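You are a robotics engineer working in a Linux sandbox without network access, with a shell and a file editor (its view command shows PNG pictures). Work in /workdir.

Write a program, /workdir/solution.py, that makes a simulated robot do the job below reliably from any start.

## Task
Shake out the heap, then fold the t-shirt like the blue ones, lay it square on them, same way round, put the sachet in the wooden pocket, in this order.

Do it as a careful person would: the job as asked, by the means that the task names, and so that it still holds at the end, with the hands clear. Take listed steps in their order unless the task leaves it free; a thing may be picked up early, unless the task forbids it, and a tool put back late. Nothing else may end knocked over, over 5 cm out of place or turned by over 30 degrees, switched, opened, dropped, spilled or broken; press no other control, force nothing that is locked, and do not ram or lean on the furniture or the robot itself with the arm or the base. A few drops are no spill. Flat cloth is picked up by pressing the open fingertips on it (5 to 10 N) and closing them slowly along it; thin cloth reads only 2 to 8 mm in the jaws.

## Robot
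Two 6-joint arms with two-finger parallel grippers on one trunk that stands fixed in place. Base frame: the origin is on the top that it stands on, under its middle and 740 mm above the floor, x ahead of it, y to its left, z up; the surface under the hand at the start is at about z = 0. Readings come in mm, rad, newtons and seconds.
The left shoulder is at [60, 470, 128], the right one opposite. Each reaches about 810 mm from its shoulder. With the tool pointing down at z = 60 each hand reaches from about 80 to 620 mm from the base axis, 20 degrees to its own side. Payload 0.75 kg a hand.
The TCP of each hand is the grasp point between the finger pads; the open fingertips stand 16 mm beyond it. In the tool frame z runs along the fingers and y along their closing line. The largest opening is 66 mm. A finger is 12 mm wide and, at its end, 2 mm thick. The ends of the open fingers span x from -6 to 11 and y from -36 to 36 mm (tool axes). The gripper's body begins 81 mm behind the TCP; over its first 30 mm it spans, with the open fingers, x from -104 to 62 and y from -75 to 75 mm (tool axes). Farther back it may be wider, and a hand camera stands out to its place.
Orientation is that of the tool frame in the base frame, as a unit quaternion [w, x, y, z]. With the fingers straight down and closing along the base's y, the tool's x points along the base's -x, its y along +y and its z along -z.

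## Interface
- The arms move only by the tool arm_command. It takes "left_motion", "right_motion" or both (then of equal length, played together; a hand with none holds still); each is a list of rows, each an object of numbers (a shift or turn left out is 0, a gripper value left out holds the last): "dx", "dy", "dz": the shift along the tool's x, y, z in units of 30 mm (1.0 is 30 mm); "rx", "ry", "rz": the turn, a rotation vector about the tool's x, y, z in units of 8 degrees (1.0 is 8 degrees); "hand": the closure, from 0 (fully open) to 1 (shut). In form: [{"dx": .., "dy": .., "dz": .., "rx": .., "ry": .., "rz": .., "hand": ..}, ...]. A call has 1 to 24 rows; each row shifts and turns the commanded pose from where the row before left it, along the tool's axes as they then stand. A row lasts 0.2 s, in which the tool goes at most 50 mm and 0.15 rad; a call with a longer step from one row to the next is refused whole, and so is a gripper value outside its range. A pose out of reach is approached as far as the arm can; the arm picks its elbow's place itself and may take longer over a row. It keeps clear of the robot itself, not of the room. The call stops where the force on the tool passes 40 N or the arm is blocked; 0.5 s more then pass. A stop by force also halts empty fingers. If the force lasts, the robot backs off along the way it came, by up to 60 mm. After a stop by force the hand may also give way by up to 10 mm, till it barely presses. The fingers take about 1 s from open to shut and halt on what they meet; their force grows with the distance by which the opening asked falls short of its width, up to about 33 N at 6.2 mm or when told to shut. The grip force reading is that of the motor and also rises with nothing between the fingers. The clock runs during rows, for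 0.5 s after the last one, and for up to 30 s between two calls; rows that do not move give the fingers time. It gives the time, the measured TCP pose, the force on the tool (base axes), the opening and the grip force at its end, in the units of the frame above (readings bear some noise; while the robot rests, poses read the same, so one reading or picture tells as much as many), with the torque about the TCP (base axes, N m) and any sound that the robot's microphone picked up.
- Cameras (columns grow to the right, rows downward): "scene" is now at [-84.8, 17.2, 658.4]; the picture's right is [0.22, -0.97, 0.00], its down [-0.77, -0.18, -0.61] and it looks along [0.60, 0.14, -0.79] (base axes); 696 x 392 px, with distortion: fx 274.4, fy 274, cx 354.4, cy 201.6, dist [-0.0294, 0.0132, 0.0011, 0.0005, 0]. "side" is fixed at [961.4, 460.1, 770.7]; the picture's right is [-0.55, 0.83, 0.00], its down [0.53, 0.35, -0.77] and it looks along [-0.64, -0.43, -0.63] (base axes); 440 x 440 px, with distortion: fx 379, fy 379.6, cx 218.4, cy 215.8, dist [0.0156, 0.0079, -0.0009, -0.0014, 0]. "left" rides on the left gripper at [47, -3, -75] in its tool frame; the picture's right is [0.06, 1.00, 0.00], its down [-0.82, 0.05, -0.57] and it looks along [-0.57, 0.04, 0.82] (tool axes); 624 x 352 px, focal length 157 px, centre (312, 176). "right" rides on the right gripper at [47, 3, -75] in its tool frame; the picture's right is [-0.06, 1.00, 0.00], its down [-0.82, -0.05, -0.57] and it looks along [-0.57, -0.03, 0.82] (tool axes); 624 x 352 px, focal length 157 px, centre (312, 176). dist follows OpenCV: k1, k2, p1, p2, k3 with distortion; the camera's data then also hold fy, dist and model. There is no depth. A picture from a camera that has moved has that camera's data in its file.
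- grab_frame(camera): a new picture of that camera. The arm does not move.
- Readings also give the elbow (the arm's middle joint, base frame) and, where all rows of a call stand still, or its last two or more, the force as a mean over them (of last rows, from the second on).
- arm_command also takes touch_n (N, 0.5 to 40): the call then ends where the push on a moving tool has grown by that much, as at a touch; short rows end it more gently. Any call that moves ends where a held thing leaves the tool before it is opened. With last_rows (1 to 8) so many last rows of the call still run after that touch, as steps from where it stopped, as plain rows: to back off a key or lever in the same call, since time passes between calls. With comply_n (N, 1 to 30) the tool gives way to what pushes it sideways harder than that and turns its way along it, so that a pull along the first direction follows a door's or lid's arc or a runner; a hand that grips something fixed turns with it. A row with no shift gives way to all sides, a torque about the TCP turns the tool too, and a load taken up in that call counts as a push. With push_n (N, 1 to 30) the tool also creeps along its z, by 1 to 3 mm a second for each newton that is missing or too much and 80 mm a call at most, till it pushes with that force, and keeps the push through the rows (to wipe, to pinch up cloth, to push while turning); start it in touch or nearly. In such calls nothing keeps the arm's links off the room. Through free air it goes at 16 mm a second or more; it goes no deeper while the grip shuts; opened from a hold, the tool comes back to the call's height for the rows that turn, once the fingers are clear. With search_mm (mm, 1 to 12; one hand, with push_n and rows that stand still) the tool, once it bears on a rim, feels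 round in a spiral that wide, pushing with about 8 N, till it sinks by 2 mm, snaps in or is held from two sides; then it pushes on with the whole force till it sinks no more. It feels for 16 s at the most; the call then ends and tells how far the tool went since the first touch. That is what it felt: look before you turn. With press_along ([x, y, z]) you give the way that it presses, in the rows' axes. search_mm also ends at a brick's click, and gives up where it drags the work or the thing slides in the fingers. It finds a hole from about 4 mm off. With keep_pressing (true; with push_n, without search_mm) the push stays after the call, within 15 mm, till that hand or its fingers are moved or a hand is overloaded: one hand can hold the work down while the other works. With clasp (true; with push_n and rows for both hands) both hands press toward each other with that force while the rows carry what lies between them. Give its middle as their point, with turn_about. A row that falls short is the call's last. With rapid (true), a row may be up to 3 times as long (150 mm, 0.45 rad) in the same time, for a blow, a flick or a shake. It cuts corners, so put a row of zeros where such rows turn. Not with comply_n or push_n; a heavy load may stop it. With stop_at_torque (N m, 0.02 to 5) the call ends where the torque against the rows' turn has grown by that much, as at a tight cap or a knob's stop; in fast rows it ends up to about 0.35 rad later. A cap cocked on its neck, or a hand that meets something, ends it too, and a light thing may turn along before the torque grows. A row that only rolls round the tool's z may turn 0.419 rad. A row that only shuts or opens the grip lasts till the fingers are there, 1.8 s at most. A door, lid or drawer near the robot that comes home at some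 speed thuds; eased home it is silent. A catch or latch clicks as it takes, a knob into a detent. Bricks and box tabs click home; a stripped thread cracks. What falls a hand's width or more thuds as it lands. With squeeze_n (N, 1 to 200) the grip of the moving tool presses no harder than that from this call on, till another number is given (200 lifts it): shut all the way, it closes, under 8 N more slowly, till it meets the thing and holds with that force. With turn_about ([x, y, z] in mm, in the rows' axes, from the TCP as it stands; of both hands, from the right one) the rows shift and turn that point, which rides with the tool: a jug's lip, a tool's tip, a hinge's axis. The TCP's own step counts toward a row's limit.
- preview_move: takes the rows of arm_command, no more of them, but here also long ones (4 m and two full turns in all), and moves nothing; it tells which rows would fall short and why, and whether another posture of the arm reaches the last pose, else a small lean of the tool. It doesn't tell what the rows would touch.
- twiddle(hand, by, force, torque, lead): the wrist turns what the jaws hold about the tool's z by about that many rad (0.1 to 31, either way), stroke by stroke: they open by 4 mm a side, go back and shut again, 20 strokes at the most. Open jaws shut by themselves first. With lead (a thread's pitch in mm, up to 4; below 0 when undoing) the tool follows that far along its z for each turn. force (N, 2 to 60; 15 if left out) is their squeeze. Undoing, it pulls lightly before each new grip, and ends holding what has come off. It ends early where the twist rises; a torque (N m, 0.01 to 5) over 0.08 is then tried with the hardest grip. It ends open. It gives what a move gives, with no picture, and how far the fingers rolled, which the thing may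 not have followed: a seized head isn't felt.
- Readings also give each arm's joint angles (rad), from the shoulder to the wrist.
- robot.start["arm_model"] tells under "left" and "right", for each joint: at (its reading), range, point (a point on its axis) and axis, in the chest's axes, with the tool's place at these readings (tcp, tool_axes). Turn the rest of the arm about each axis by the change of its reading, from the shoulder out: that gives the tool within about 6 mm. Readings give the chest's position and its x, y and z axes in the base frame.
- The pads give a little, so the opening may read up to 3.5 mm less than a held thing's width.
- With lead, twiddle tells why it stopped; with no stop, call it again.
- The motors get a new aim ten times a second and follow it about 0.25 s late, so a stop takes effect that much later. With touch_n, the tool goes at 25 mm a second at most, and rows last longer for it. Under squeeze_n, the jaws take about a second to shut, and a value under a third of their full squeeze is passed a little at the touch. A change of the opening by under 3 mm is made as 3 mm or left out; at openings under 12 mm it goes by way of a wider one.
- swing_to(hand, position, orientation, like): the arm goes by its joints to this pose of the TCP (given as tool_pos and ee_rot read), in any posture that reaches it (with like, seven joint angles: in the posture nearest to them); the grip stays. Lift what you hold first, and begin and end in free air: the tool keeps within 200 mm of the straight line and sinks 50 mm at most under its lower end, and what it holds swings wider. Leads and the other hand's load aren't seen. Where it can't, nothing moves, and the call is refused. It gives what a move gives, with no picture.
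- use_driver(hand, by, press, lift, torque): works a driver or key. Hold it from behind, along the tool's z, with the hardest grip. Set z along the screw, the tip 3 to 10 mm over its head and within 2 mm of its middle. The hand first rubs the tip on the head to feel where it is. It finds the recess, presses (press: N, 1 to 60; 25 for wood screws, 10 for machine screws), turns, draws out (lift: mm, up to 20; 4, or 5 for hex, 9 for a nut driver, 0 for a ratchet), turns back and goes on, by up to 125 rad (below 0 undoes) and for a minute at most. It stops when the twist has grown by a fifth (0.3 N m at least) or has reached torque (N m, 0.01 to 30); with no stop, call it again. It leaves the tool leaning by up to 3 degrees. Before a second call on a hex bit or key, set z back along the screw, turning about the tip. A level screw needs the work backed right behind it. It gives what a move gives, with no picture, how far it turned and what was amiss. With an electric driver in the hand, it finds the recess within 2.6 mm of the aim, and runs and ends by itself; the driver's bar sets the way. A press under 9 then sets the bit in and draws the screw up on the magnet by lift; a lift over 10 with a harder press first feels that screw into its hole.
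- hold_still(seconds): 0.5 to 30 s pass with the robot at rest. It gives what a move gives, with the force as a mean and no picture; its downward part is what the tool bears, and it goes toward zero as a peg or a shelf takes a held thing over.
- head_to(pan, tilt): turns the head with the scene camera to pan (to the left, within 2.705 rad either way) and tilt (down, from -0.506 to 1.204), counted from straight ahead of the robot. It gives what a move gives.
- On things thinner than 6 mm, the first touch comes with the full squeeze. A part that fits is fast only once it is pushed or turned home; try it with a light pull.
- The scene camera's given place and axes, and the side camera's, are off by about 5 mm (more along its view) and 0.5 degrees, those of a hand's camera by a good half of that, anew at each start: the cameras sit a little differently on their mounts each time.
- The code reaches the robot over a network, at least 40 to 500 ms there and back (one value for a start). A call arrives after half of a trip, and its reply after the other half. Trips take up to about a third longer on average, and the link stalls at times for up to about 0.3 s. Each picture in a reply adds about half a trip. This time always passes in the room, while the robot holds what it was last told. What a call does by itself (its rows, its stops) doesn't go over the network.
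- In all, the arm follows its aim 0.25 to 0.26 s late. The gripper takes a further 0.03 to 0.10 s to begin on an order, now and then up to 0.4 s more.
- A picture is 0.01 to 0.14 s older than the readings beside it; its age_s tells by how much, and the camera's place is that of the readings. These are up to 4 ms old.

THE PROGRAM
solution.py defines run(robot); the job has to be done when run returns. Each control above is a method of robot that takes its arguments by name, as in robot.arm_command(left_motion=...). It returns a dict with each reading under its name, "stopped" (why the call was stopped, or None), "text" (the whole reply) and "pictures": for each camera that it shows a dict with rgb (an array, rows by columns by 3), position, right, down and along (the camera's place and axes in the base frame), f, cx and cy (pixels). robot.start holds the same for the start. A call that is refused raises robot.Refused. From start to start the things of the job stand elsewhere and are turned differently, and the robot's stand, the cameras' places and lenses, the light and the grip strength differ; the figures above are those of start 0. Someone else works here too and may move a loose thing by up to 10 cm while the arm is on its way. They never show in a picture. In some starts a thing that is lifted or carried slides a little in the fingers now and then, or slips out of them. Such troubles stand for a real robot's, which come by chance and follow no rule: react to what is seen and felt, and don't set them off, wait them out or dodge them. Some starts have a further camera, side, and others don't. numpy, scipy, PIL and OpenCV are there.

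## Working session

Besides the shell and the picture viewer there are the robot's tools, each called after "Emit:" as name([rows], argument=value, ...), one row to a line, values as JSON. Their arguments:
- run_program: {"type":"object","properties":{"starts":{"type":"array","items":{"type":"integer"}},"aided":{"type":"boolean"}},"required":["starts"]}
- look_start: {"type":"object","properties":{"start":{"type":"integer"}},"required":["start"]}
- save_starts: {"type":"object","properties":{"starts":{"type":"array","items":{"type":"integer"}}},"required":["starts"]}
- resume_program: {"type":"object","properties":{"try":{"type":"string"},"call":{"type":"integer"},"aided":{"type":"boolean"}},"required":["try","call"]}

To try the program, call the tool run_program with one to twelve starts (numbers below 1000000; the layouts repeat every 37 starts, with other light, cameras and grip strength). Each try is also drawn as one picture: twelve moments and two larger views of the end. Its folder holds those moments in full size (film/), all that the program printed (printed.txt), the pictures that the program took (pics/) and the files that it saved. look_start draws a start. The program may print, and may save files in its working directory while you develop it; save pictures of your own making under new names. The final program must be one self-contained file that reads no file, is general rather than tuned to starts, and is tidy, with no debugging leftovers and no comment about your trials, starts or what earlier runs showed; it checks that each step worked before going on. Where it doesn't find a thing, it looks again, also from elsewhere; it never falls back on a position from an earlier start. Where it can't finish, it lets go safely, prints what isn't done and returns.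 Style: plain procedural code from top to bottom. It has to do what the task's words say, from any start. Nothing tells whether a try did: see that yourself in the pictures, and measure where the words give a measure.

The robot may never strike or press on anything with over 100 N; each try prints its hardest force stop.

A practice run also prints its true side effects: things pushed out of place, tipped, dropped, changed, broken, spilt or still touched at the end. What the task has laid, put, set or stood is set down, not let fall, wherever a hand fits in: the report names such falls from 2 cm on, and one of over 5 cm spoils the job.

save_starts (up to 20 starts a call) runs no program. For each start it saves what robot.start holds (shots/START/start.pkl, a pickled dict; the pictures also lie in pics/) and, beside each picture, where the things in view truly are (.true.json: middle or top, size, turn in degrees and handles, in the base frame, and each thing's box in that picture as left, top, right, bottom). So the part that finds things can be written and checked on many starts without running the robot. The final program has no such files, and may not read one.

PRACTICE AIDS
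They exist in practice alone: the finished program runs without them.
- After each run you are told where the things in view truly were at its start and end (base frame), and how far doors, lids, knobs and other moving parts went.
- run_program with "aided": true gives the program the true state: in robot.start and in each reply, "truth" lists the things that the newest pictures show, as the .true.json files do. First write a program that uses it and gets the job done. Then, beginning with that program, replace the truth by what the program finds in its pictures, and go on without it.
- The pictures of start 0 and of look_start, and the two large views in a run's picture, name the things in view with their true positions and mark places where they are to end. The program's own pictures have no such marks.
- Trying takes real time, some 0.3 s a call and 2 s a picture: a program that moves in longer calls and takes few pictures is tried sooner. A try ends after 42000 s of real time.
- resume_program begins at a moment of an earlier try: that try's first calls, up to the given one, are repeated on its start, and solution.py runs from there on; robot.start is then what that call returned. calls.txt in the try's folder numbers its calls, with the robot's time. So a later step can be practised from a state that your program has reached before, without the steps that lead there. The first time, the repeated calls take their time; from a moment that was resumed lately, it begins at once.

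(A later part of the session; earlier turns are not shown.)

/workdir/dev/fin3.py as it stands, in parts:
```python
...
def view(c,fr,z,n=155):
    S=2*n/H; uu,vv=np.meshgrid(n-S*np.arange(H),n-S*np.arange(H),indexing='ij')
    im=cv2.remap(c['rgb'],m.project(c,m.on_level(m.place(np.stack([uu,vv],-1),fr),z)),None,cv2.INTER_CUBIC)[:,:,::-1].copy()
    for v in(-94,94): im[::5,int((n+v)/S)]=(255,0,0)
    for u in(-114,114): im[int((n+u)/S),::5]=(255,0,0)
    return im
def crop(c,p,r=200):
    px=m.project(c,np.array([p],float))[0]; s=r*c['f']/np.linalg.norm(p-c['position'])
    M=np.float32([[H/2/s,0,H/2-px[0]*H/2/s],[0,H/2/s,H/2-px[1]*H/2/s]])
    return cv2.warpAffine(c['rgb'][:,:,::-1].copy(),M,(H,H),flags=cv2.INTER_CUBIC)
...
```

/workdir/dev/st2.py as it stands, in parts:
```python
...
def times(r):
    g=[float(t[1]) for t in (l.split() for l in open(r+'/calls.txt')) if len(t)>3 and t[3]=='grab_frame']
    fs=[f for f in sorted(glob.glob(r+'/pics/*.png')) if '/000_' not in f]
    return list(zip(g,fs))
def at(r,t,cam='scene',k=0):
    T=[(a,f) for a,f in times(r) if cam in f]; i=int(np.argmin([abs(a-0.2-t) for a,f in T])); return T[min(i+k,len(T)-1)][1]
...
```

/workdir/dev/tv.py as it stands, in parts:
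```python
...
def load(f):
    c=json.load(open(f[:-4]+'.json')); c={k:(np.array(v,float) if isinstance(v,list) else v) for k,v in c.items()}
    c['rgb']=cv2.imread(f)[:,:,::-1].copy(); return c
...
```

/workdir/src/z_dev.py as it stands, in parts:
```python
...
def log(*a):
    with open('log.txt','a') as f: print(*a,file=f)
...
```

Emit:
run_program(starts=[142,143,144,145,146,147,148,149,150,151,152,153], aided=true)

```text
start 142: the program ran to its end; ended at 220 s after 152 calls; force stops 0; side effects: none; picture: runs/037_start142/film.png
truly, at the start (base frame, mm): yellow t-shirt middle [377.0, 86.0, 32.0], its own corners (two of the hem, then the upper outer ends) [[455.0, 71.0, 1.0], [383.0, 81.0, 1.0], [352.0, 193.0, 1.0], [412.0, -2.0, 1.0]], the middle of its top edge [301.0, 128.0, 5.0], 20% lying open; sachet middle [420.0, -411.0, 11.0], turned -29.0 degrees; wooden pocket top [271.0, 379.0, 8.0], turned 87.0 degrees; folded blue t-shirt middle [448.0, 367.0, 39.0], turned 88.0 degrees; linen board middle [400.0, 372.0, 13.0], turned 87.0 degrees; folded blue t-shirt middle [446.0, 374.0, 18.0], turned 86.0 degrees
truly, at the end (base frame, mm): yellow t-shirt middle [454.0, 361.0, 62.0], its own corners (two of the hem, then the upper outer ends) [[375.0, 312.0, 57.0], [379.0, 413.0, 60.0], [399.0, 352.0, 65.0], [420.0, 371.0, 54.0]], the middle of its top edge [336.0, 379.0, 51.0], 31% lying open; sachet middle [275.0, 386.0, 19.0], turned -93.0 degrees; wooden pocket top [274.0, 381.0, 8.0], turned 84.0 degrees; linen board middle [402.0, 367.0, 13.0], turned 84.0 degrees; folded blue t-shirt middle [450.0, 359.0, 39.0], turned 84.0 degrees; folded blue t-shirt middle [449.0, 369.0, 18.0], turned 83.0 degrees

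start 143: the program ran to its end; ended at 272 s after 159 calls; force stops 0; side effects: none; picture: runs/037_start143/film.png
truly, at the start (base frame, mm): yellow t-shirt middle [434.0, 15.0, 32.0], its own corners (two of the hem, then the upper outer ends) [[513.0, 11.0, 1.0], [440.0, 11.0, 1.0], [396.0, 119.0, 1.0], [480.0, -68.0, 1.0]], the middle of its top edge [353.0, 47.0, 5.0], 21% lying open; sachet middle [429.0, -399.0, 11.0], turned -73.0 degrees; wooden pocket top [287.0, 387.0, 8.0], turned 89.0 degrees; folded blue t-shirt middle [464.0, 381.0, 39.0], turned 89.0 degrees; linen board middle [416.0, 384.0, 13.0], turned 89.0 degrees; folded blue t-shirt middle [463.0, 387.0, 18.0], turned 88.0 degrees
truly, at the end (base frame, mm): yellow t-shirt middle [467.0, 379.0, 60.0], its own corners (two of the hem, then the upper outer ends) [[356.0, 296.0, 53.0], [408.0, 437.0, 61.0], [433.0, 383.0, 60.0], [386.0, 353.0, 55.0]], the middle of its top edge [349.0, 386.0, 52.0], 33% lying open; sachet middle [290.0, 390.0, 19.0], turned -91.0 degrees; wooden pocket top [290.0, 391.0, 8.0], turned 85.0 degrees; linen board middle [418.0, 380.0, 13.0], turned 85.0 degrees; folded blue t-shirt middle [466.0, 373.0, 39.0], turned 86.0 degrees; folded blue t-shirt middle [465.0, 382.0, 18.0], turned 85.0 degrees
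Not done: the t-shirt is on the pile, but its edges are not square with it.

start 144: the program ran to its end; ended at 274 s after 166 calls; force stops 0; side effects: none; picture: runs/037_start144/film.png
truly, at the start (base frame, mm): yellow t-shirt middle [284.0, -21.0, 32.0], its own corners (two of the hem, then the upper outer ends) [[360.0, 4.0, 1.0], [292.0, -23.0, 1.0], [211.0, 62.0, 1.0], [357.0, -81.0, 1.0]], the middle of its top edge [198.0, -21.0, 5.0], 20% lying open; sachet middle [365.0, -472.0, 11.0], turned 94.0 degrees; wooden pocket top [217.0, 341.0, 8.0], turned 82.0 degrees; folded blue t-shirt middle [392.0, 313.0, 39.0], turned 82.0 degrees; folded blue t-shirt middle [392.0, 324.0, 18.0], turned 81.0 degrees; linen board middle [345.0, 322.0, 13.0], turned 82.0 degrees
truly, at the end (base frame, mm): yellow t-shirt middle [402.0, 321.0, 63.0], its own corners (two of the hem, then the upper outer ends) [[322.0, 304.0, 60.0], [327.0, 373.0, 58.0], [373.0, 285.0, 75.0], [362.0, 333.0, 59.0]], the middle of its top edge [283.0, 350.0, 49.0], 30% lying open; sachet middle [226.0, 353.0, 19.0], turned 81.0 degrees; wooden pocket top [223.0, 358.0, 8.0], turned 80.0 degrees; linen board middle [350.0, 335.0, 13.0], turned 80.0 degrees; folded blue t-shirt middle [397.0, 324.0, 39.0], turned 80.0 degrees; folded blue t-shirt middle [397.0, 335.0, 18.0], turned 79.0 degrees
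Not done: the t-shirt is on the pile, but its edges are not square with it.

start 145: the program ran to its end; ended at 208 s after 146 calls; force stops 0; side effects: none; picture: runs/037_start145/film.png
truly, at the start (base frame, mm): yellow t-shirt middle [404.0, 36.0, 32.0], its own corners (two of the hem, then the upper outer ends) [[480.0, 58.0, 1.0], [412.0, 34.0, 1.0], [334.0, 122.0, 1.0], [474.0, -27.0, 1.0]], the middle of its top edge [317.0, 40.0, 5.0], 21% lying open; sachet middle [409.0, -435.0, 11.0], turned 46.0 degrees; wooden pocket top [230.0, 332.0, 8.0], turned 76.0 degrees; folded blue t-shirt middle [402.0, 288.0, 39.0], turned 77.0 degrees; folded blue t-shirt middle [402.0, 296.0, 18.0], turned 76.0 degrees; linen board middle [356.0, 301.0, 13.0], turned 76.0 degrees
truly, at the end (base frame, mm): yellow t-shirt middle [403.0, 282.0, 63.0], its own corners (two of the hem, then the upper outer ends) [[309.0, 263.0, 66.0], [326.0, 327.0, 61.0], [368.0, 242.0, 74.0], [396.0, 290.0, 54.0]], the middle of its top edge [296.0, 318.0, 51.0], 28% lying open; sachet middle [222.0, 329.0, 19.0], turned -105.0 degrees; wooden pocket top [225.0, 333.0, 8.0], turned 75.0 degrees; linen board middle [350.0, 300.0, 13.0], turned 75.0 degrees; folded blue t-shirt middle [396.0, 285.0, 39.0], turned 76.0 degrees; folded blue t-shirt middle [397.0, 293.0, 18.0], turned 74.0 degrees

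start 146: the program ran to its end; ended at 298 s after 149 calls; force stops 0; side effects: none; picture: runs/037_start146/film.png
truly, at the start (base frame, mm): yellow t-shirt middle [304.0, 134.0, 32.0], its own corners (two of the hem, then the upper outer ends) [[381.0, 116.0, 1.0], [309.0, 129.0, 1.0], [283.0, 242.0, 1.0], [335.0, 45.0, 1.0]], the middle of its top edge [229.0, 179.0, 5.0], 21% lying open; sachet middle [413.0, -302.0, 11.0], turned 66.0 degrees; wooden pocket top [233.0, 458.0, 8.0], turned 101.0 degrees; folded blue t-shirt middle [407.0, 490.0, 39.0], turned 102.0 degrees; linen board middle [359.0, 483.0, 13.0], turned 101.0 degrees; folded blue t-shirt middle [403.0, 488.0, 18.0], turned 100.0 degrees
truly, at the end (base frame, mm): yellow t-shirt middle [407.0, 484.0, 61.0], its own corners (two of the hem, then the upper outer ends) [[330.0, 408.0, 54.0], [332.0, 527.0, 60.0], [385.0, 442.0, 62.0], [327.0, 452.0, 54.0]], the middle of its top edge [287.0, 485.0, 48.0], 32% lying open; sachet middle [238.0, 463.0, 19.0], turned -75.0 degrees; wooden pocket top [233.0, 459.0, 8.0], turned 100.0 degrees; linen board middle [360.0, 482.0, 13.0], turned 100.0 degrees; folded blue t-shirt middle [408.0, 487.0, 39.0], turned 101.0 degrees; folded blue t-shirt middle [404.0, 486.0, 18.0], turned 99.0 degrees

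start 147: the program ran to its end; ended at 254 s after 156 calls; force stops 0; side effects: none; picture: runs/037_start147/film.png
truly, at the start (base frame, mm): yellow t-shirt middle [266.0, -3.0, 32.0], its own corners (two of the hem, then the upper outer ends) [[338.0, 31.0, 1.0], [273.0, -4.0, 1.0], [183.0, 70.0, 1.0], [345.0, -54.0, 1.0]], the middle of its top edge [179.0, -13.0, 5.0], 20% lying open; sachet middle [405.0, -459.0, 11.0], turned -54.0 degrees; wooden pocket top [251.0, 360.0, 8.0], turned 79.0 degrees; folded blue t-shirt middle [425.0, 324.0, 39.0], turned 80.0 degrees; folded blue t-shirt middle [425.0, 335.0, 18.0], turned 79.0 degrees; linen board middle [378.0, 335.0, 13.0], turned 79.0 degrees
truly, at the end (base frame, mm): yellow t-shirt middle [428.0, 329.0, 62.0], its own corners (two of the hem, then the upper outer ends) [[349.0, 326.0, 62.0], [369.0, 372.0, 57.0], [378.0, 313.0, 72.0], [384.0, 344.0, 54.0]], the middle of its top edge [316.0, 374.0, 48.0], 30% lying open; sachet middle [253.0, 357.0, 19.0], turned -101.0 degrees; wooden pocket top [251.0, 362.0, 8.0], turned 79.0 degrees; linen board middle [378.0, 338.0, 13.0], turned 79.0 degrees; folded blue t-shirt middle [425.0, 326.0, 39.0], turned 80.0 degrees; folded blue t-shirt middle [425.0, 337.0, 18.0], turned 79.0 degrees

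start 148: the program ran to its end; ended at 394 s after 252 calls; force stops 0; side effects: none; picture: runs/037_start148/film.png
truly, at the start (base frame, mm): yellow t-shirt middle [409.0, 130.0, 32.0], its own corners (two of the hem, then the upper outer ends) [[487.0, 116.0, 1.0], [415.0, 125.0, 1.0], [383.0, 237.0, 1.0], [445.0, 42.0, 1.0]], the middle of its top edge [333.0, 171.0, 5.0], 21% lying open; sachet middle [519.0, -330.0, 11.0], turned -72.0 degrees; wooden pocket top [304.0, 418.0, 8.0], turned 77.0 degrees; folded blue t-shirt middle [477.0, 376.0, 39.0], turned 78.0 degrees; linen board middle [430.0, 389.0, 13.0], turned 77.0 degrees; folded blue t-shirt middle [477.0, 386.0, 18.0], turned 77.0 degrees
truly, at the end (base frame, mm): yellow t-shirt middle [471.0, 379.0, 61.0], its own corners (two of the hem, then the upper outer ends) [[445.0, 232.0, 2.0], [456.0, 487.0, 34.0], [418.0, 368.0, 60.0], [388.0, 328.0, 51.0]], the middle of its top edge [387.0, 479.0, 31.0], 35% lying open; sachet middle [304.0, 420.0, 19.0], turned -98.0 degrees; wooden pocket top [302.0, 418.0, 8.0], turned 76.0 degrees; linen board middle [427.0, 386.0, 13.0], turned 76.0 degrees; folded blue t-shirt middle [474.0, 371.0, 39.0], turned 76.0 degrees; folded blue t-shirt middle [474.0, 380.0, 18.0], turned 75.0 degrees
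Not done: the t-shirt is on the pile, but its edges are not square with it.

start 149: the program ran to its end; ended at 226 s after 149 calls; force stops 0; side effects: none; picture: runs/037_start149/film.png
truly, at the start (base frame, mm): yellow t-shirt middle [370.0, 87.0, 32.0], its own corners (two of the hem, then the upper outer ends) [[449.0, 83.0, 1.0], [376.0, 83.0, 1.0], [332.0, 191.0, 1.0], [416.0, 5.0, 1.0]], the middle of its top edge [289.0, 119.0, 5.0], 21% lying open; sachet middle [429.0, -423.0, 11.0], turned 106.0 degrees; wooden pocket top [261.0, 388.0, 8.0], turned 86.0 degrees; folded blue t-shirt middle [438.0, 372.0, 39.0], turned 86.0 degrees; linen board middle [390.0, 378.0, 13.0], turned 86.0 degrees; folded blue t-shirt middle [437.0, 380.0, 18.0], turned 85.0 degrees
truly, at the end (base frame, mm): yellow t-shirt middle [442.0, 370.0, 62.0], its own corners (two of the hem, then the upper outer ends) [[382.0, 336.0, 74.0], [350.0, 466.0, 53.0], [396.0, 328.0, 72.0], [419.0, 369.0, 63.0]], the middle of its top edge [330.0, 367.0, 51.0], 30% lying open; sachet middle [263.0, 383.0, 19.0], turned 82.0 degrees; wooden pocket top [262.0, 387.0, 8.0], turned 86.0 degrees; linen board middle [390.0, 377.0, 13.0], turned 86.0 degrees; folded blue t-shirt middle [438.0, 371.0, 39.0], turned 86.0 degrees; folded blue t-shirt middle [437.0, 379.0, 18.0], turned 85.0 degrees

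start 150: the program ran to its end; ended at 276 s after 189 calls; force stops 0; side effects: none; picture: runs/037_start150/film.png
truly, at the start (base frame, mm): yellow t-shirt middle [276.0, 66.0, 32.0], its own corners (two of the hem, then the upper outer ends) [[354.0, 81.0, 1.0], [283.0, 64.0, 1.0], [215.0, 158.0, 1.0], [340.0, -3.0, 1.0]], the middle of its top edge [190.0, 79.0, 5.0], 21% lying open; sachet middle [402.0, -389.0, 11.0], turned -117.0 degrees; wooden pocket top [234.0, 398.0, 8.0], turned 83.0 degrees; folded blue t-shirt middle [410.0, 374.0, 39.0], turned 84.0 degrees; linen board middle [362.0, 382.0, 13.0], turned 83.0 degrees; folded blue t-shirt middle [409.0, 384.0, 18.0], turned 83.0 degrees
truly, at the end (base frame, mm): yellow t-shirt middle [408.0, 358.0, 66.0], its own corners (two of the hem, then the upper outer ends) [[312.0, 298.0, 58.0], [372.0, 443.0, 62.0], [373.0, 307.0, 81.0], [415.0, 357.0, 57.0]], the middle of its top edge [283.0, 372.0, 38.0], 27% lying open; sachet middle [219.0, 353.0, 33.0], turned 80.0 degrees; wooden pocket top [234.0, 399.0, 8.0], turned 80.0 degrees; linen board middle [361.0, 376.0, 13.0], turned 80.0 degrees; folded blue t-shirt middle [409.0, 365.0, 39.0], turned 80.0 degrees; folded blue t-shirt middle [408.0, 376.0, 18.0], turned 79.0 degrees
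Not done: the t-shirt is on the pile, but its edges are not square with it.

start 151: the program ran to its end; ended at 219 s after 150 calls; force stops 0; side effects: none; picture: runs/037_start151/film.png
truly, at the start (base frame, mm): yellow t-shirt middle [445.0, -11.0, 32.0], its own corners (two of the hem, then the upper outer ends) [[524.0, -4.0, 1.0], [452.0, -15.0, 1.0], [393.0, 86.0, 1.0], [503.0, -87.0, 1.0]], the middle of its top edge [361.0, 9.0, 5.0], 20% lying open; sachet middle [458.0, -435.0, 11.0], turned 1.0 degrees; wooden pocket top [272.0, 281.0, 8.0], turned 101.0 degrees; folded blue t-shirt middle [446.0, 313.0, 39.0], turned 102.0 degrees; linen board middle [398.0, 306.0, 13.0], turned 101.0 degrees; folded blue t-shirt middle [442.0, 312.0, 18.0], turned 101.0 degrees
truly, at the end (base frame, mm): yellow t-shirt middle [456.0, 309.0, 61.0], its own corners (two of the hem, then the upper outer ends) [[388.0, 264.0, 67.0], [357.0, 359.0, 57.0], [405.0, 296.0, 60.0], [445.0, 290.0, 61.0]], the middle of its top edge [336.0, 307.0, 51.0], 31% lying open; sachet middle [280.0, 277.0, 19.0], turned -79.0 degrees; wooden pocket top [274.0, 283.0, 8.0], turned 99.0 degrees; linen board middle [402.0, 303.0, 13.0], turned 99.0 degrees; folded blue t-shirt middle [450.0, 308.0, 39.0], turned 99.0 degrees; folded blue t-shirt middle [446.0, 307.0, 18.0], turned 98.0 degrees

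start 152: the program ran to its end; ended at 226 s after 149 calls; force stops 0; side effects: none; picture: runs/037_start152/film.png
truly, at the start (base frame, mm): yellow t-shirt middle [271.0, 15.0, 32.0], its own corners (two of the hem, then the upper outer ends) [[341.0, 52.0, 1.0], [279.0, 15.0, 1.0], [185.0, 84.0, 1.0], [353.0, -32.0, 1.0]], the middle of its top edge [185.0, 1.0, 5.0], 20% lying open; sachet middle [401.0, -437.0, 11.0], turned -6.0 degrees; wooden pocket top [261.0, 345.0, 8.0], turned 86.0 degrees; folded blue t-shirt middle [438.0, 328.0, 39.0], turned 86.0 degrees; linen board middle [390.0, 335.0, 13.0], turned 86.0 degrees; folded blue t-shirt middle [437.0, 337.0, 18.0], turned 85.0 degrees
truly, at the end (base frame, mm): yellow t-shirt middle [439.0, 324.0, 62.0], its own corners (two of the hem, then the upper outer ends) [[355.0, 296.0, 60.0], [355.0, 354.0, 70.0], [395.0, 299.0, 70.0], [409.0, 341.0, 55.0]], the middle of its top edge [328.0, 326.0, 50.0], 29% lying open; sachet middle [266.0, 346.0, 19.0], turned -93.0 degrees; wooden pocket top [264.0, 344.0, 8.0], turned 85.0 degrees; linen board middle [392.0, 333.0, 13.0], turned 85.0 degrees; folded blue t-shirt middle [440.0, 326.0, 39.0], turned 86.0 degrees; folded blue t-shirt middle [439.0, 335.0, 18.0], turned 85.0 degrees

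start 153: the program ran to its end; ended at 283 s after 158 calls; force stops 0; side effects: none; picture: runs/037_start153/film.png
truly, at the start (base frame, mm): yellow t-shirt middle [465.0, 34.0, 32.0], its own corners (two of the hem, then the upper outer ends) [[540.0, 60.0, 1.0], [472.0, 33.0, 1.0], [390.0, 116.0, 1.0], [538.0, -25.0, 1.0]], the middle of its top edge [378.0, 33.0, 5.0], 20% lying open; sachet middle [524.0, -381.0, 11.0], turned -3.0 degrees; wooden pocket top [394.0, 301.0, 8.0], turned 102.0 degrees; linen board middle [521.0, 327.0, 13.0], turned 102.0 degrees; folded blue t-shirt middle [569.0, 335.0, 39.0], turned 102.0 degrees; folded blue t-shirt middle [565.0, 333.0, 18.0], turned 101.0 degrees
truly, at the end (base frame, mm): yellow t-shirt middle [569.0, 326.0, 61.0], its own corners (two of the hem, then the upper outer ends) [[503.0, 274.0, 59.0], [464.0, 418.0, 50.0], [546.0, 270.0, 64.0], [503.0, 300.0, 57.0]], the middle of its top edge [449.0, 312.0, 51.0], 32% lying open; sachet middle [389.0, 289.0, 19.0], turned -80.0 degrees; wooden pocket top [388.0, 298.0, 8.0], turned 100.0 degrees; linen board middle [515.0, 320.0, 13.0], turned 100.0 degrees
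```

```bash
cd /workdir/runs && for s in 142 143 144 145 146 147 148 149 150 151 152 153; do echo "#### $s"; grep -E "MISHAP|MISSED|STOPPED|on pile|   off |packet|hem now|shake out|^end|not found|== .* sachet" 037_start$s/log.txt | cut -c1-170; done; cat ../dev/st2.py | head -60
```

```text
#### 142
== 3.2 shake out [None] hem 13.2 area 32316.0 print False
== 27.2 shake out [None, 'spread'] hem 1.5 area 109232.0 print True
== 50.4 shake out [None, 'spread', 'hem'] hem 1.7 area 144696.0 print False
   MISSED ['left']
   hem now [-130.   10.]
== 130.8 packet [238. 242.] [-122.  122.]
   off [-5.  4.]
== 168.1 on pile: near far left left right right [13.  0. 22. 15. 16. 16.]
== 178.8 sachet [ 418. -406.  -31.] in pocket frame 234 -779
   STOPPED 192.0 stopped in row 6 (right hand): the force on the tool changed by as much as was asked; the commanded pose now lies on the row's line, as far along as the 
== 197.1 sachet [275.  26.  -0.] in pocket frame 42 -366
   STOPPED 214.4 stopped in row 5 (left hand): the force on the tool changed by as much as was asked; the commanded pose now lies on the row's line, as far along as the t
== 219.2 sachet [285. 408.  82.] in pocket frame 8 14
end 219.2
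#### 143
== 3.1 shake out [None] hem 8.8 area 31964.0 print False
== 36.6 shake out [None, 'spread'] hem 2.0 area 112684.0 print True
== 67.7 shake out [None, 'spread', 'hem'] hem 2.0 area 145076.0 print False
   MISSED ['left']
   hem now [-134.  -12.]
== 152.7 packet [240. 232.] [-124.  124.]
   off [-13. -10.]
   off [ 1. -3.]
== 210.1 on pile: near far left left right right [15. -4. 16. 14. 32.  3.]
== 223.2 sachet [ 429. -397.  114.] in pocket frame 205 -777
   STOPPED 239.8 stopped in row 8 (right hand): the force on the tool changed by as much as was asked; the commanded pose now lies on the row's line, as far along as the 
== 245.4 sachet [275.  12. 179.] in pocket frame 20 -382
   STOPPED 266.1 stopped in row 6 (left hand): the force on the tool changed by as much as was asked; the commanded pose now lies on the row's line, as far along as the t
== 271.3 sachet [294. 400.  83.] in pocket frame 8 6
end 271.3
#### 144
== 3.1 shake out [None] hem 17.0 area 28388.0 print False
== 33.3 shake out [None, 'spread'] hem 1.5 area 109084.0 print False
== 59.4 shake out [None, 'spread', 'hem'] hem 2.7 area 145188.0 print False
   MISSED ['right']
   MISSED ['right']
   hem now [-112.    7.]
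== 156.0 packet [239. 236.] [-121.  121.]
   off [-5. -6.]
== 196.5 on pile: near far left left right right [111.  -2.   1.  -1.  15.   5.]
== 210.3 sachet [ 376. -479.  102.] in pocket frame 298 -798
   MISHAP RuntimeError: the fingers have missed the sachet
== 225.7 sachet [ 434. -423.  108.] in pocket frame 342 -734
   STOPPED 241.7 stopped in row 8 (right hand): the force on the tool changed by as much as was asked; the commanded pose now lies on the row's line, as far along as the 
== 247.1 sachet [269.  16.  -0.] in pocket frame 104 -330
   STOPPED 267.0 stopped in row 8 (left hand): the force on the tool changed by as much as was asked; the commanded pose now lies on the row's line, as far along as the t
== 272.6 sachet [238. 356.  77.] in pocket frame 10 0
end 272.6
#### 145
== 3.1 shake out [None] hem 9.8 area 31136.0 print False
== 27.8 shake out [None, 'spread'] hem 2.1 area 105220.0 print False
== 51.5 shake out [None, 'spread', 'hem'] hem 2.7 area 148552.0 print False
   hem now [-124.    1.]
== 118.7 packet [215. 233.] [-117.  117.]
   off [-10.  -2.]
== 155.1 on pile: near far left left right right [ 6. -0.  0.  1. 10. -1.]
== 167.0 sachet [ 411. -431.   47.] in pocket frame 369 -695
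   STOPPED 180.1 stopped in row 7 (right hand): the force on the tool changed by as much as was asked; the commanded pose now lies on the row's line, as far along as the 
== 185.2 sachet [271.  18.   4.] in pocket frame 118 -299
   STOPPED 202.4 stopped in row 6 (left hand): the force on the tool changed by as much as was asked; the commanded pose now lies on the row's line, as far along as the t
== 207.4 sachet [233. 338.  72.] in pocket frame 2 -1
end 207.4
#### 146
== 3.8 shake out [None] hem 12.6 area 31664.0 print False
== 36.6 shake out [None, 'spread'] hem 1.7 area 113992.0 print True
== 72.7 shake out [None, 'spread', 'hem'] hem 2.7 area 154012.0 print False
   MISSED ['left']
   hem now [-126.  -20.]
== 169.4 packet [246. 244.] [-125.  125.]
   off [-5. -7.]
== 223.4 on pile: near far left left right right [18.  4. 16. -2. 24.  9.]
== 241.0 sachet [ 430. -305.   66.] in pocket frame 43 -795
   STOPPED 260.1 stopped in row 8 (right hand): the force on the tool changed by as much as was asked; the commanded pose now lies on the row's line, as far along as the 
== 266.5 sachet [280.  20. 180.] in pocket frame -46 -448
   STOPPED 290.4 stopped in row 6 (left hand): the force on the tool changed by as much as was asked; the commanded pose now lies on the row's line, as far along as the t
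== 296.4 sachet [260. 482.  98.] in pocket frame 16 10
end 296.4
#### 147
== 3.1 shake out [None] hem 11.2 area 30536.0 print False
== 33.2 shake out [None, 'spread'] hem 1.9 area 106144.0 print False
== 62.6 shake out [None, 'spread', 'hem'] hem 2.2 area 152024.0 print False
   MISSED ['right']
   hem now [-140.   17.]
== 150.7 packet [243. 237.] [-126.  126.]
   off [2. 6.]
== 191.4 on pile: near far left left right right [21. 13. 18.  2.  3.  5.]
== 207.6 sachet [ 408. -457.  -49.] in pocket frame 307 -783
   STOPPED 223.2 stopped in row 7 (right hand): the force on the tool changed by as much as was asked; the commanded pose now lies on the row's line, as far along as the 
== 228.4 sachet [265.  18.  -1.] in pocket frame 78 -342
   STOPPED 248.3 stopped in row 8 (left hand): the force on the tool changed by as much as was asked; the commanded pose now lies on the row's line, as far along as the t
== 253.4 sachet [262. 369.  75.] in pocket frame 10 2
end 253.4
#### 148
== 3.6 shake out [None] hem 16.0 area 30884.0 print False
== 35.9 shake out [None, 'spread'] hem 1.3 area 114068.0 print False
   MISSED ['right']
   MISSED ['right']
   MISSED ['right']
   MISHAP RuntimeError: the fingers get no hold of the t-shirt
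== 67.3 shake out [None, 'spread', 'mishap'] hem 4.2 area 111820.0 print False
   MISSED ['right']
   MISSED ['right']
== 112.3 shake out [None, 'spread', 'mishap', 'hem'] hem 5.1 area 144640.0 print False
== 143.2 shake out [None, 'spread', 'mishap', 'hem', 'hem'] hem 4.1 area 131096.0 print False
   MISSED ['right']
   MISSED ['right']
   hem now [-118.   16.]
== 237.6 packet [234. 214.] [-121.  121.]
   MISSED ['left', 'right']
   MISSED ['left', 'right']
   off [-23. -10.]
   off [-0. -1.]
== 310.7 on pile: near far left left right right [31.  3. 29.  8. 73. 10.]
== 323.8 sachet [ 537. -332.  119.] in pocket frame 407 -683
   MISHAP RuntimeError: a hand lost what it held
== 348.0 sachet [ 531. -331.  121.] in pocket frame 402 -683
   STOPPED 363.0 stopped in row 9 (right hand): the force on the tool changed by as much as was asked; the commanded pose now lies on the row's line, as far along as the 
== 369.0 sachet [273.  30.   1.] in pocket frame 62 -398
   STOPPED 388.0 stopped in row 5 (left hand): the force on the tool changed by as much as was asked; the commanded pose now lies on the row's line, as far along as the t
== 393.0 sachet [327. 441.  75.] in pocket frame 11 13
end 393.0
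#### 149
== 3.0 shake out [None] hem 13.5 area 31052.0 print False
== 26.9 shake out [None, 'spread'] hem 1.5 area 105592.0 print False
== 50.4 shake out [None, 'spread', 'hem'] hem 2.9 area 144320.0 print False
   hem now [-131.   15.]
== 120.4 packet [232. 225.] [-118.  118.]
   off [-16. -12.]
   off [-5. -0.]
== 169.3 on pile: near far left left right right [13.  4.  5.  2. 16. -4.]
== 182.2 sachet [ 434. -437.  114.] in pocket frame 235 -798
   STOPPED 197.4 stopped in row 9 (right hand): the force on the tool changed by as much as was asked; the commanded pose now lies on the row's line, as far along as the 
== 202.5 sachet [272.   8.   4.] in pocket frame 43 -364
   STOPPED 220.4 stopped in row 5 (left hand): the force on the tool changed by as much as was asked; the commanded pose now lies on the row's line, as far along as the t
== 225.2 sachet [268. 379.  75.] in pocket frame 11 5
end 225.2
#### 150
== 3.2 shake out [None] hem 11.6 area 28012.0 print False
== 30.6 shake out [None, 'spread'] hem 1.7 area 110692.0 print False
== 57.1 shake out [None, 'spread', 'hem'] hem 1.9 area 141200.0 print False
   MISSED ['right']
   MISSED ['left']
   hem now [-123.  -16.]
== 146.4 packet [217. 228.] [-129.  129.]
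   MISSED ['left', 'right']
   MISSED ['left', 'right']
   off [-14. -16.]
   off [-2.  2.]
== 217.4 on pile: near far left left right right [ 35.  -7.   1. -16.  -6. -11.]
== 230.7 sachet [ 414. -398.   54.] in pocket frame 291 -748
   STOPPED 246.0 stopped in row 8 (right hand): the force on the tool changed by as much as was asked; the commanded pose now lies on the row's line, as far along as the 
== 251.3 sachet [279.  15.  -1.] in pocket frame 91 -362
   STOPPED 270.1 stopped in row 3 (left hand): the force on the tool changed by as much as was asked; the commanded pose now lies on the row's line, as far along as the t
== 275.4 sachet [248. 365.  70.] in pocket frame 9 -23
end 275.4
#### 151
== 3.1 shake out [None] hem 11.1 area 31056.0 print False
== 27.3 shake out [None, 'spread'] hem 1.6 area 112316.0 print False
== 51.5 shake out [None, 'spread', 'hem'] hem 2.7 area 139364.0 print False
   hem now [-123.   22.]
== 122.0 packet [241. 244.] [-123.  123.]
   off [2. 3.]
== 164.5 on pile: near far left left right right [ 9.  0. 22.  6. 14. 16.]
== 177.4 sachet [ 443. -439.  174.] in pocket frame 73 -741
== 196.1 sachet [254.  20. 180.] in pocket frame -49 -261
   STOPPED 213.7 stopped in row 6 (left hand): the force on the tool changed by as much as was asked; the commanded pose now lies on the row's line, as far along as the t
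== 218.2 sachet [283. 282. 104.] in pocket frame 12 -4
end 218.2
#### 152
== 3.0 shake out [None] hem 10.7 area 30516.0 print False
== 32.4 shake out [None, 'spread'] hem 1.6 area 108876.0 print True
== 57.6 shake out [None, 'spread', 'hem'] hem 1.9 area 152088.0 print False
   hem now [-140.   13.]
== 125.9 packet [241. 235.] [-121.  121.]
   off [-3. -4.]
== 167.2 on pile: near far left left right right [10. -0.  3.  1. 19.  2.]
== 181.5 sachet [ 417. -437.  -13.] in pocket frame 210 -777
   STOPPED 196.7 stopped in row 8 (right hand): the force on the tool changed by as much as was asked; the commanded pose now lies on the row's line, as far along as the 
== 201.9 sachet [275.  12.   0.] in pocket frame 36 -339
   STOPPED 220.6 stopped in row 6 (left hand): the force on the tool changed by as much as was asked; the commanded pose now lies on the row's line, as far along as the t
== 225.3 sachet [278. 361.  84.] in pocket frame 10 9
end 225.3
#### 153
== 3.4 shake out [None] hem 12.7 area 30028.0 print False
== 32.7 shake out [None, 'spread'] hem 1.8 area 103888.0 print True
== 60.7 shake out [None, 'spread', 'hem'] hem 2.2 area 143784.0 print False
   MISSED ['right']
   hem now [-125.   10.]
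== 151.6 packet [232. 236.] [-125.  125.]
   off [  5. -11.]
   off [-5. -4.]
== 214.0 on pile: near far left left right right [16.  3. -1. -3. 19. -8.]
== 230.4 sachet [ 520. -383.  -10.] in pocket frame 14 -691
   STOPPED 248.7 stopped in row 9 (right hand): the force on the tool changed by as much as was asked; the commanded pose now lies on the row's line, as far along as the 
== 254.6 sachet [258.   4. 176.] in pocket frame -174 -262
   STOPPED 276.8 stopped in row 10 (left hand): the force on the tool changed by as much as was asked; the commanded pose now lies on the row's line, as far along as the 
== 282.0 sachet [390. 290. 114.] in pocket frame 11 -7
end 282.0
"""st2.py runs..: per run: flat, after waist, strip, mid-carry, packet in the strip frame (uses order of hand pictures)"""
import sys,re,glob; sys.path.insert(0,'/workdir/dev'); sys.path.insert(0,'/workdir')
from tv import load
import numpy as np, cv2, os, solution as m
m.log=lambda *a:None
def times(r):
    g=[float(t[1]) for t in (l.split() for l in open(r+'/calls.txt')) if len(t)>3 and t[3]=='grab_frame']
    fs=[f for f in sorted(glob.glob(r+'/pics/*.png')) if '/000_' not in f]
    return list(zip(g,fs))
def at(r,t,cam='scene',k=0):
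    T=[(a,f) for a,f in times(r) if cam in f]; i=int(np.argmin([abs(a-0.2-t) for a,f in T])); return T[min(i+k,len(T)-1)][1]
if __name__=='__main__':
  rows=[]; s=float(os.environ.get('S',1.5))
  for r in sys.argv[1:]:
    L=open(r+'/log.txt').read(); g=re.findall(r'== ([\d.]+) strip \[([^\]]*)\]',L)
    if not g: continue
    ts=float(g[0][0]); fr=np.array(g[0][1].split(),float)
    w=[float(x) for x in re.findall(r'== ([\d.]+) sides waist',L) if float(x)<=ts]; c=[float(x) for x in re.findall(r'== ([\d.]+) sides cuff',L) if float(x)<=ts]
    p=[float(x) for x in re.findall(r'== ([\d.]+) packet',L)]
    F={'flat':lambda:at(r,w[-2]),'waist':lambda:at(r,w[-1]),'strip':lambda:at(r,ts),'mid':lambda:at(r,p[-1],k=-1),'packet':lambda:at(r,p[-1])}
    for k in os.environ.get('K','flat,waist,strip,mid,packet').split(','):
        W=250 if k in('flat','waist') else 135
        uu,vv=np.meshgrid(np.arange(270,-240,-s),np.arange(W,-W,-s),indexing='ij')
        try: cam=load(F[k]())
        except Exception: rows.append(np.zeros(uu.shape+(3,),np.uint8)); continue
        im=cv2.remap(cam['rgb'],m.project(cam,m.on_level(m.place(np.stack([uu,vv],-1),fr),6)),None,cv2.INTER_CUBIC)[:,:,::-1].copy()
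        for v in(-94,94): im[::4,int((W+v)/s)]=(255,0,0)
        cv2.putText(im,r.split('start')[-1],(4,16),0,0.55,(0,0,255),2); rows.append(im)
  out=[[]]
  for im in rows:
    if sum(x.shape[1] for x in out[-1])+im.shape[1]>int(os.environ.get('W',1900)): out.append([])
    out[-1].append(im)
  out=[np.hstack(o) for o in out]; w=max(o.shape[1] for o in out)
  cv2.imwrite('/workdir/view/m.png',np.vstack([np.pad(o,((0,0),(0,w-o.shape[1]),(0,0))) for o in out]))
```

```bash
cd /workdir/runs && cat ../dev/fin3.py; python3 ../dev/fstat.py 037_*; python3 ../dev/fin3.py 037_start14[2-7]
```

```text
"""fin3.py runs..: packet before the lift, shirt on the pile from above, and the last side crop"""
import sys,glob,re; sys.path.insert(0,'/workdir/dev'); sys.path.insert(0,'/workdir')
from tv import load
import numpy as np, cv2, os, solution as m
m.log=lambda *a:None
H=int(os.environ.get('H',310))
def view(c,fr,z,n=155):
    S=2*n/H; uu,vv=np.meshgrid(n-S*np.arange(H),n-S*np.arange(H),indexing='ij')
    im=cv2.remap(c['rgb'],m.project(c,m.on_level(m.place(np.stack([uu,vv],-1),fr),z)),None,cv2.INTER_CUBIC)[:,:,::-1].copy()
    for v in(-94,94): im[::5,int((n+v)/S)]=(255,0,0)
    for u in(-114,114): im[int((n+u)/S),::5]=(255,0,0)
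    return im
def crop(c,p,r=200):
    px=m.project(c,np.array([p],float))[0]; s=r*c['f']/np.linalg.norm(p-c['position'])
    M=np.float32([[H/2/s,0,H/2-px[0]*H/2/s],[0,H/2/s,H/2-px[1]*H/2/s]])
    return cv2.warpAffine(c['rgb'][:,:,::-1].copy(),M,(H,H),flags=cv2.INTER_CUBIC)
def timed(r,cam):
    import json
    T=[l.split() for l in open(r+'/calls.txt')]; g=[float(t[1]) for t in T if len(t)>3 and t[3]=='grab_frame']
    fs=sorted(glob.glob(r+'/pics/*.png')); return fs
if __name__=='__main__':
  rows=[]
  for r in sys.argv[1:]:
    L=open(r+'/log.txt').read(); g=re.findall(r'hang pile \[([^\]]*)\]',L); s=re.findall(r'frame \[([^\]]*)\] grips',L)
    if not g: continue
    pile=np.array(g[-1].split(),float); fr=np.array(s[-1].split(),float)
    fs=sorted(glob.glob(r+'/pics/*_scene.png'))[1:]; cams=[load(f) for f in fs]; m.S['table']=m.find_table(cams[0])
    on=[i for i,c in enumerate(cams) if m.sample(m.colours(c,62)['yellow'],m.place(np.array([[-30,50],[-30,-50],[30,55.]]),pile)).min()>.5 and i>6]
    k=on[0]; n=[i for i in on if i<k+8 and all(j in on for j in range(k,i+1))]
    last=k+int(os.environ.get('K',2))+len(g)-1
    row=[view(cams[k-1],fr,20),view(cams[last],pile,62)]
    sd=[f for f in sorted(glob.glob(r+'/pics/*_side.png')) if '000_' not in f]
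    row.append(crop(load(sd[-1]),np.array([*pile[:2],45]),170) if sd else crop(cams[last],np.array([*pile[:2],45]),190))
    cv2.putText(row[0],r.split('start')[-1],(4,20),0,0.7,(0,0,255),2); rows+=row
  n=int(os.environ.get('N',6))
  while len(rows)%n: rows.append(rows[0]*0)
  cv2.imwrite('/workdir/view/m.png',np.vstack([np.hstack(rows[i:i+n]) for i in range(0,len(rows),n)]))
heap 24 dist [355. 504. 631.] Fdown [ 8.  9. 18. 20.] Fpinch [ 8. 10. 14. 17.] |F| [12. 18. 24.] step -5.4 dF [ 2.  6. 13.]
     Fdown 0 9 n 11 w med 2.8 poor 0
     Fdown 9 13 n 7 w med 3.1 poor 0
     Fdown 13 17 n 4 w med 2.8 poor 0
     Fdown 17 99 n 2 w med 2.45 poor 0
hem 32 dist [452. 506. 559.] Fdown [ 7. 14. 21. 21.] Fpinch [ 5.  8. 11. 14.] |F| [11. 13. 16.] step -6.8 dF [ 1.  7. 18.]
     Fdown 0 9 n 7 w med 2.1 poor 2
     Fdown 9 13 n 8 w med 2.3499999999999996 poor 2
     Fdown 13 17 n 12 w med 2.2 poor 0
     Fdown 17 99 n 5 w med 2.1 poor 1
waist 24 dist [286. 337. 413.] Fdown [ 8. 12. 21. 22.] Fpinch [ 9. 13. 15. 16.] |F| [15. 17. 18.] step -2.4 dF [ 2.  6. 14.]
     Fdown 0 9 n 5 w med 2.2 poor 0
     Fdown 9 13 n 9 w med 2.2 poor 0
     Fdown 13 17 n 7 w med 2.2 poor 0
     Fdown 17 99 n 3 w med 2.0 poor 0
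cuff 26 dist [387. 432. 485.] Fdown [ 8. 11. 16. 17.] Fpinch [ 7. 10. 14. 15.] |F| [12. 16. 17.] step -4.3 dF [ 3.  7. 12.]
     Fdown 0 9 n 7 w med 2.4 poor 0
     Fdown 9 13 n 12 w med 1.9 poor 0
     Fdown 13 17 n 7 w med 1.8 poor 1
shoulder 33 dist [570. 627. 663.] Fdown [ 8. 13. 17. 21.] Fpinch [10. 12. 14. 15.] |F| [14. 17. 18.] step -9.6 dF [ 5.  7. 14.]
     Fdown 0 9 n 5 w med 3.2 poor 0
     Fdown 9 13 n 14 w med 2.05 poor 3
     Fdown 13 17 n 12 w med 1.95 poor 4
     Fdown 17 99 n 2 w med 2.8 poor 0
fold 32 dist [443. 494. 548.] Fdown [ 7.  9. 13. 15.] Fpinch [10. 14. 16. 17.] |F| [17. 19. 20.] step -6.3 dF [0. 4. 9.]
     Fdown 0 9 n 13 w med 6.4 poor 0
     Fdown 9 13 n 17 w med 6.8 poor 1
     Fdown 13 17 n 2 w med 2.5999999999999996 poor 0
250 340 8 step -2.2 F after [ 4.  9. 14. 22.]
340 400 7 step -4.1 F after [ 9. 12. 15. 17.]
400 470 9 step -4.8 F after [ 8. 11. 14. 16.]
470 550 17 step -6.8 F after [ 3. 12. 20. 21.]
550 750 15 step -9.5 F after [ 8. 13. 17. 21.]
```

View /workdir/view/m.png

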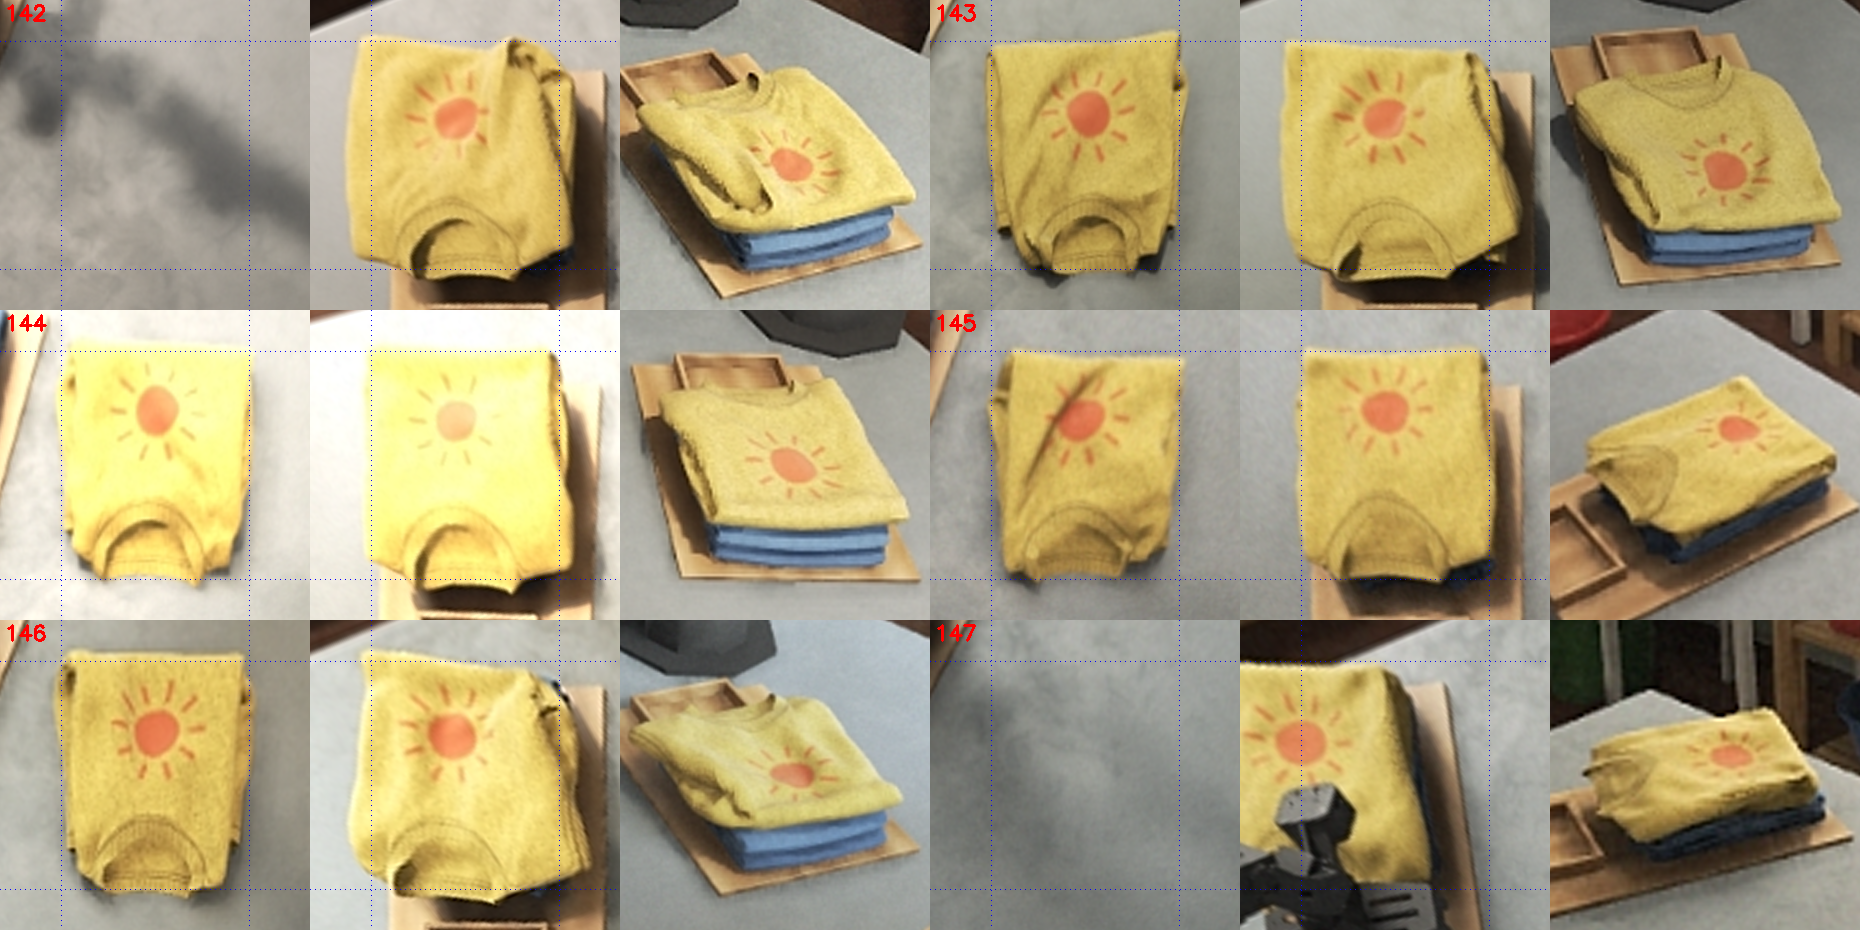

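```bash
cd /workdir/runs && python3 ../dev/fin3.py 037_start14[89] 037_start15*
```

```text
Traceback (most recent call last):
  File "/workdir/runs/../dev/fin3.py", line 29, in <module>
    k=on[0]; n=[i for i in on if i<k+8 and all(j in on for j in range(k,i+1))]
      ~~^^^
IndexError: list index out of range
```

View /workdir/view/m.png

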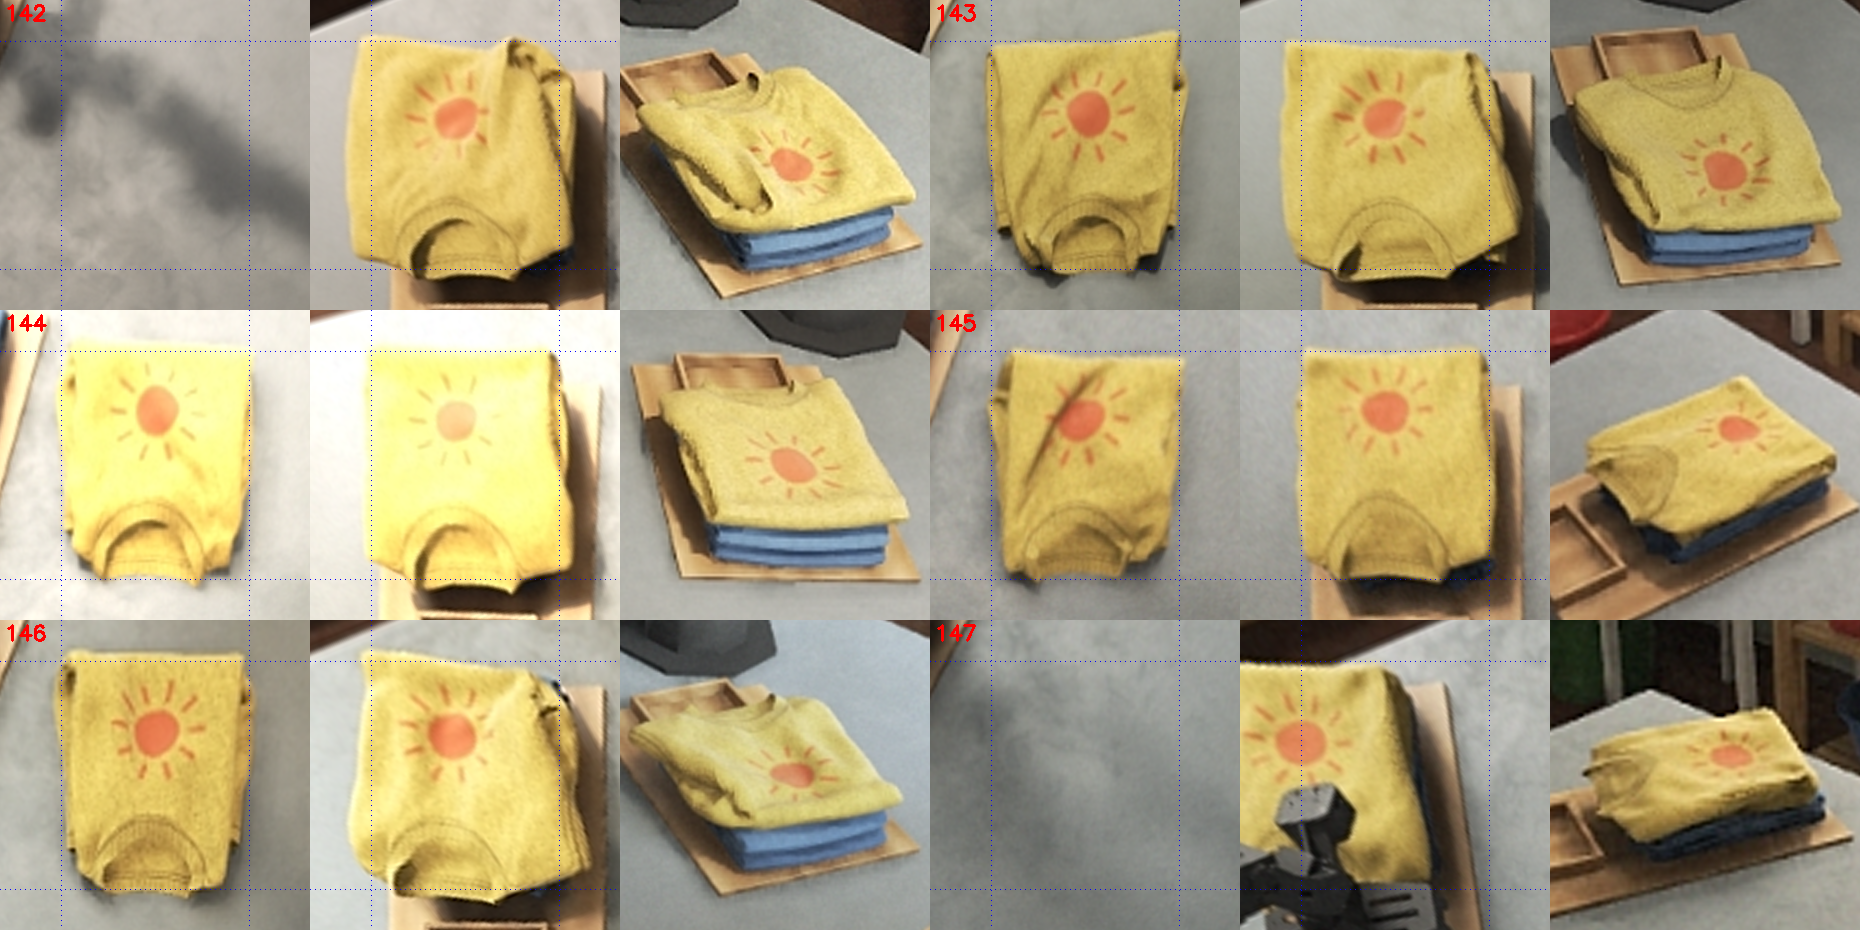

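```bash
cd /workdir/runs && cat > ../dev/fin4.py <<'EOF'
"""fin4.py runs..: packet, hanging (side), on the pile from above, side crop"""
import sys,glob,re,os; sys.path.insert(0,'/workdir/dev'); sys.path.insert(0,'/workdir')
from tv import load
import numpy as np, cv2, solution as m
from st2 import times, at
from fin3 import view, crop, H
rows=[]
for r in sys.argv[1:]:
    L=open(r+'/log.txt').read(); g=re.findall(r'hang pile \[([^\]]*)\]',L); s=re.findall(r'frame \[([^\]]*)\] grips',L)
    if not g: continue
    pile=np.array(g[-1].split(),float); fr=np.array(s[-1].split(),float)
    tp=float(re.findall(r'== ([\d.]+) packet',L)[-1]); to=float(re.findall(r'== ([\d.]+) on pile',L)[-1])
    row=[view(load(at(r,tp)),fr,20),view(load(at(r,to)),pile,62)]
    sd=[(t,f) for t,f in times(r) if 'side' in f and t<to+3]
    row.append(crop(load(sd[-1][1]),np.array([*pile[:2],45]),170) if sd else crop(load(at(r,to)),np.array([*pile[:2],45]),190))
    cv2.putText(row[0],r.split('start')[-1],(4,20),0,0.7,(0,0,255),2); rows+=row
n=int(os.environ.get('N',6))
while len(rows)%n: rows.append(rows[0]*0)
cv2.imwrite('/workdir/view/m.png',np.vstack([np.hstack(rows[i:i+n]) for i in range(0,len(rows),n)]))
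EOF
python3 ../dev/fin4.py 037_start14[2789] 037_start15*
```

```text
(no output)
```

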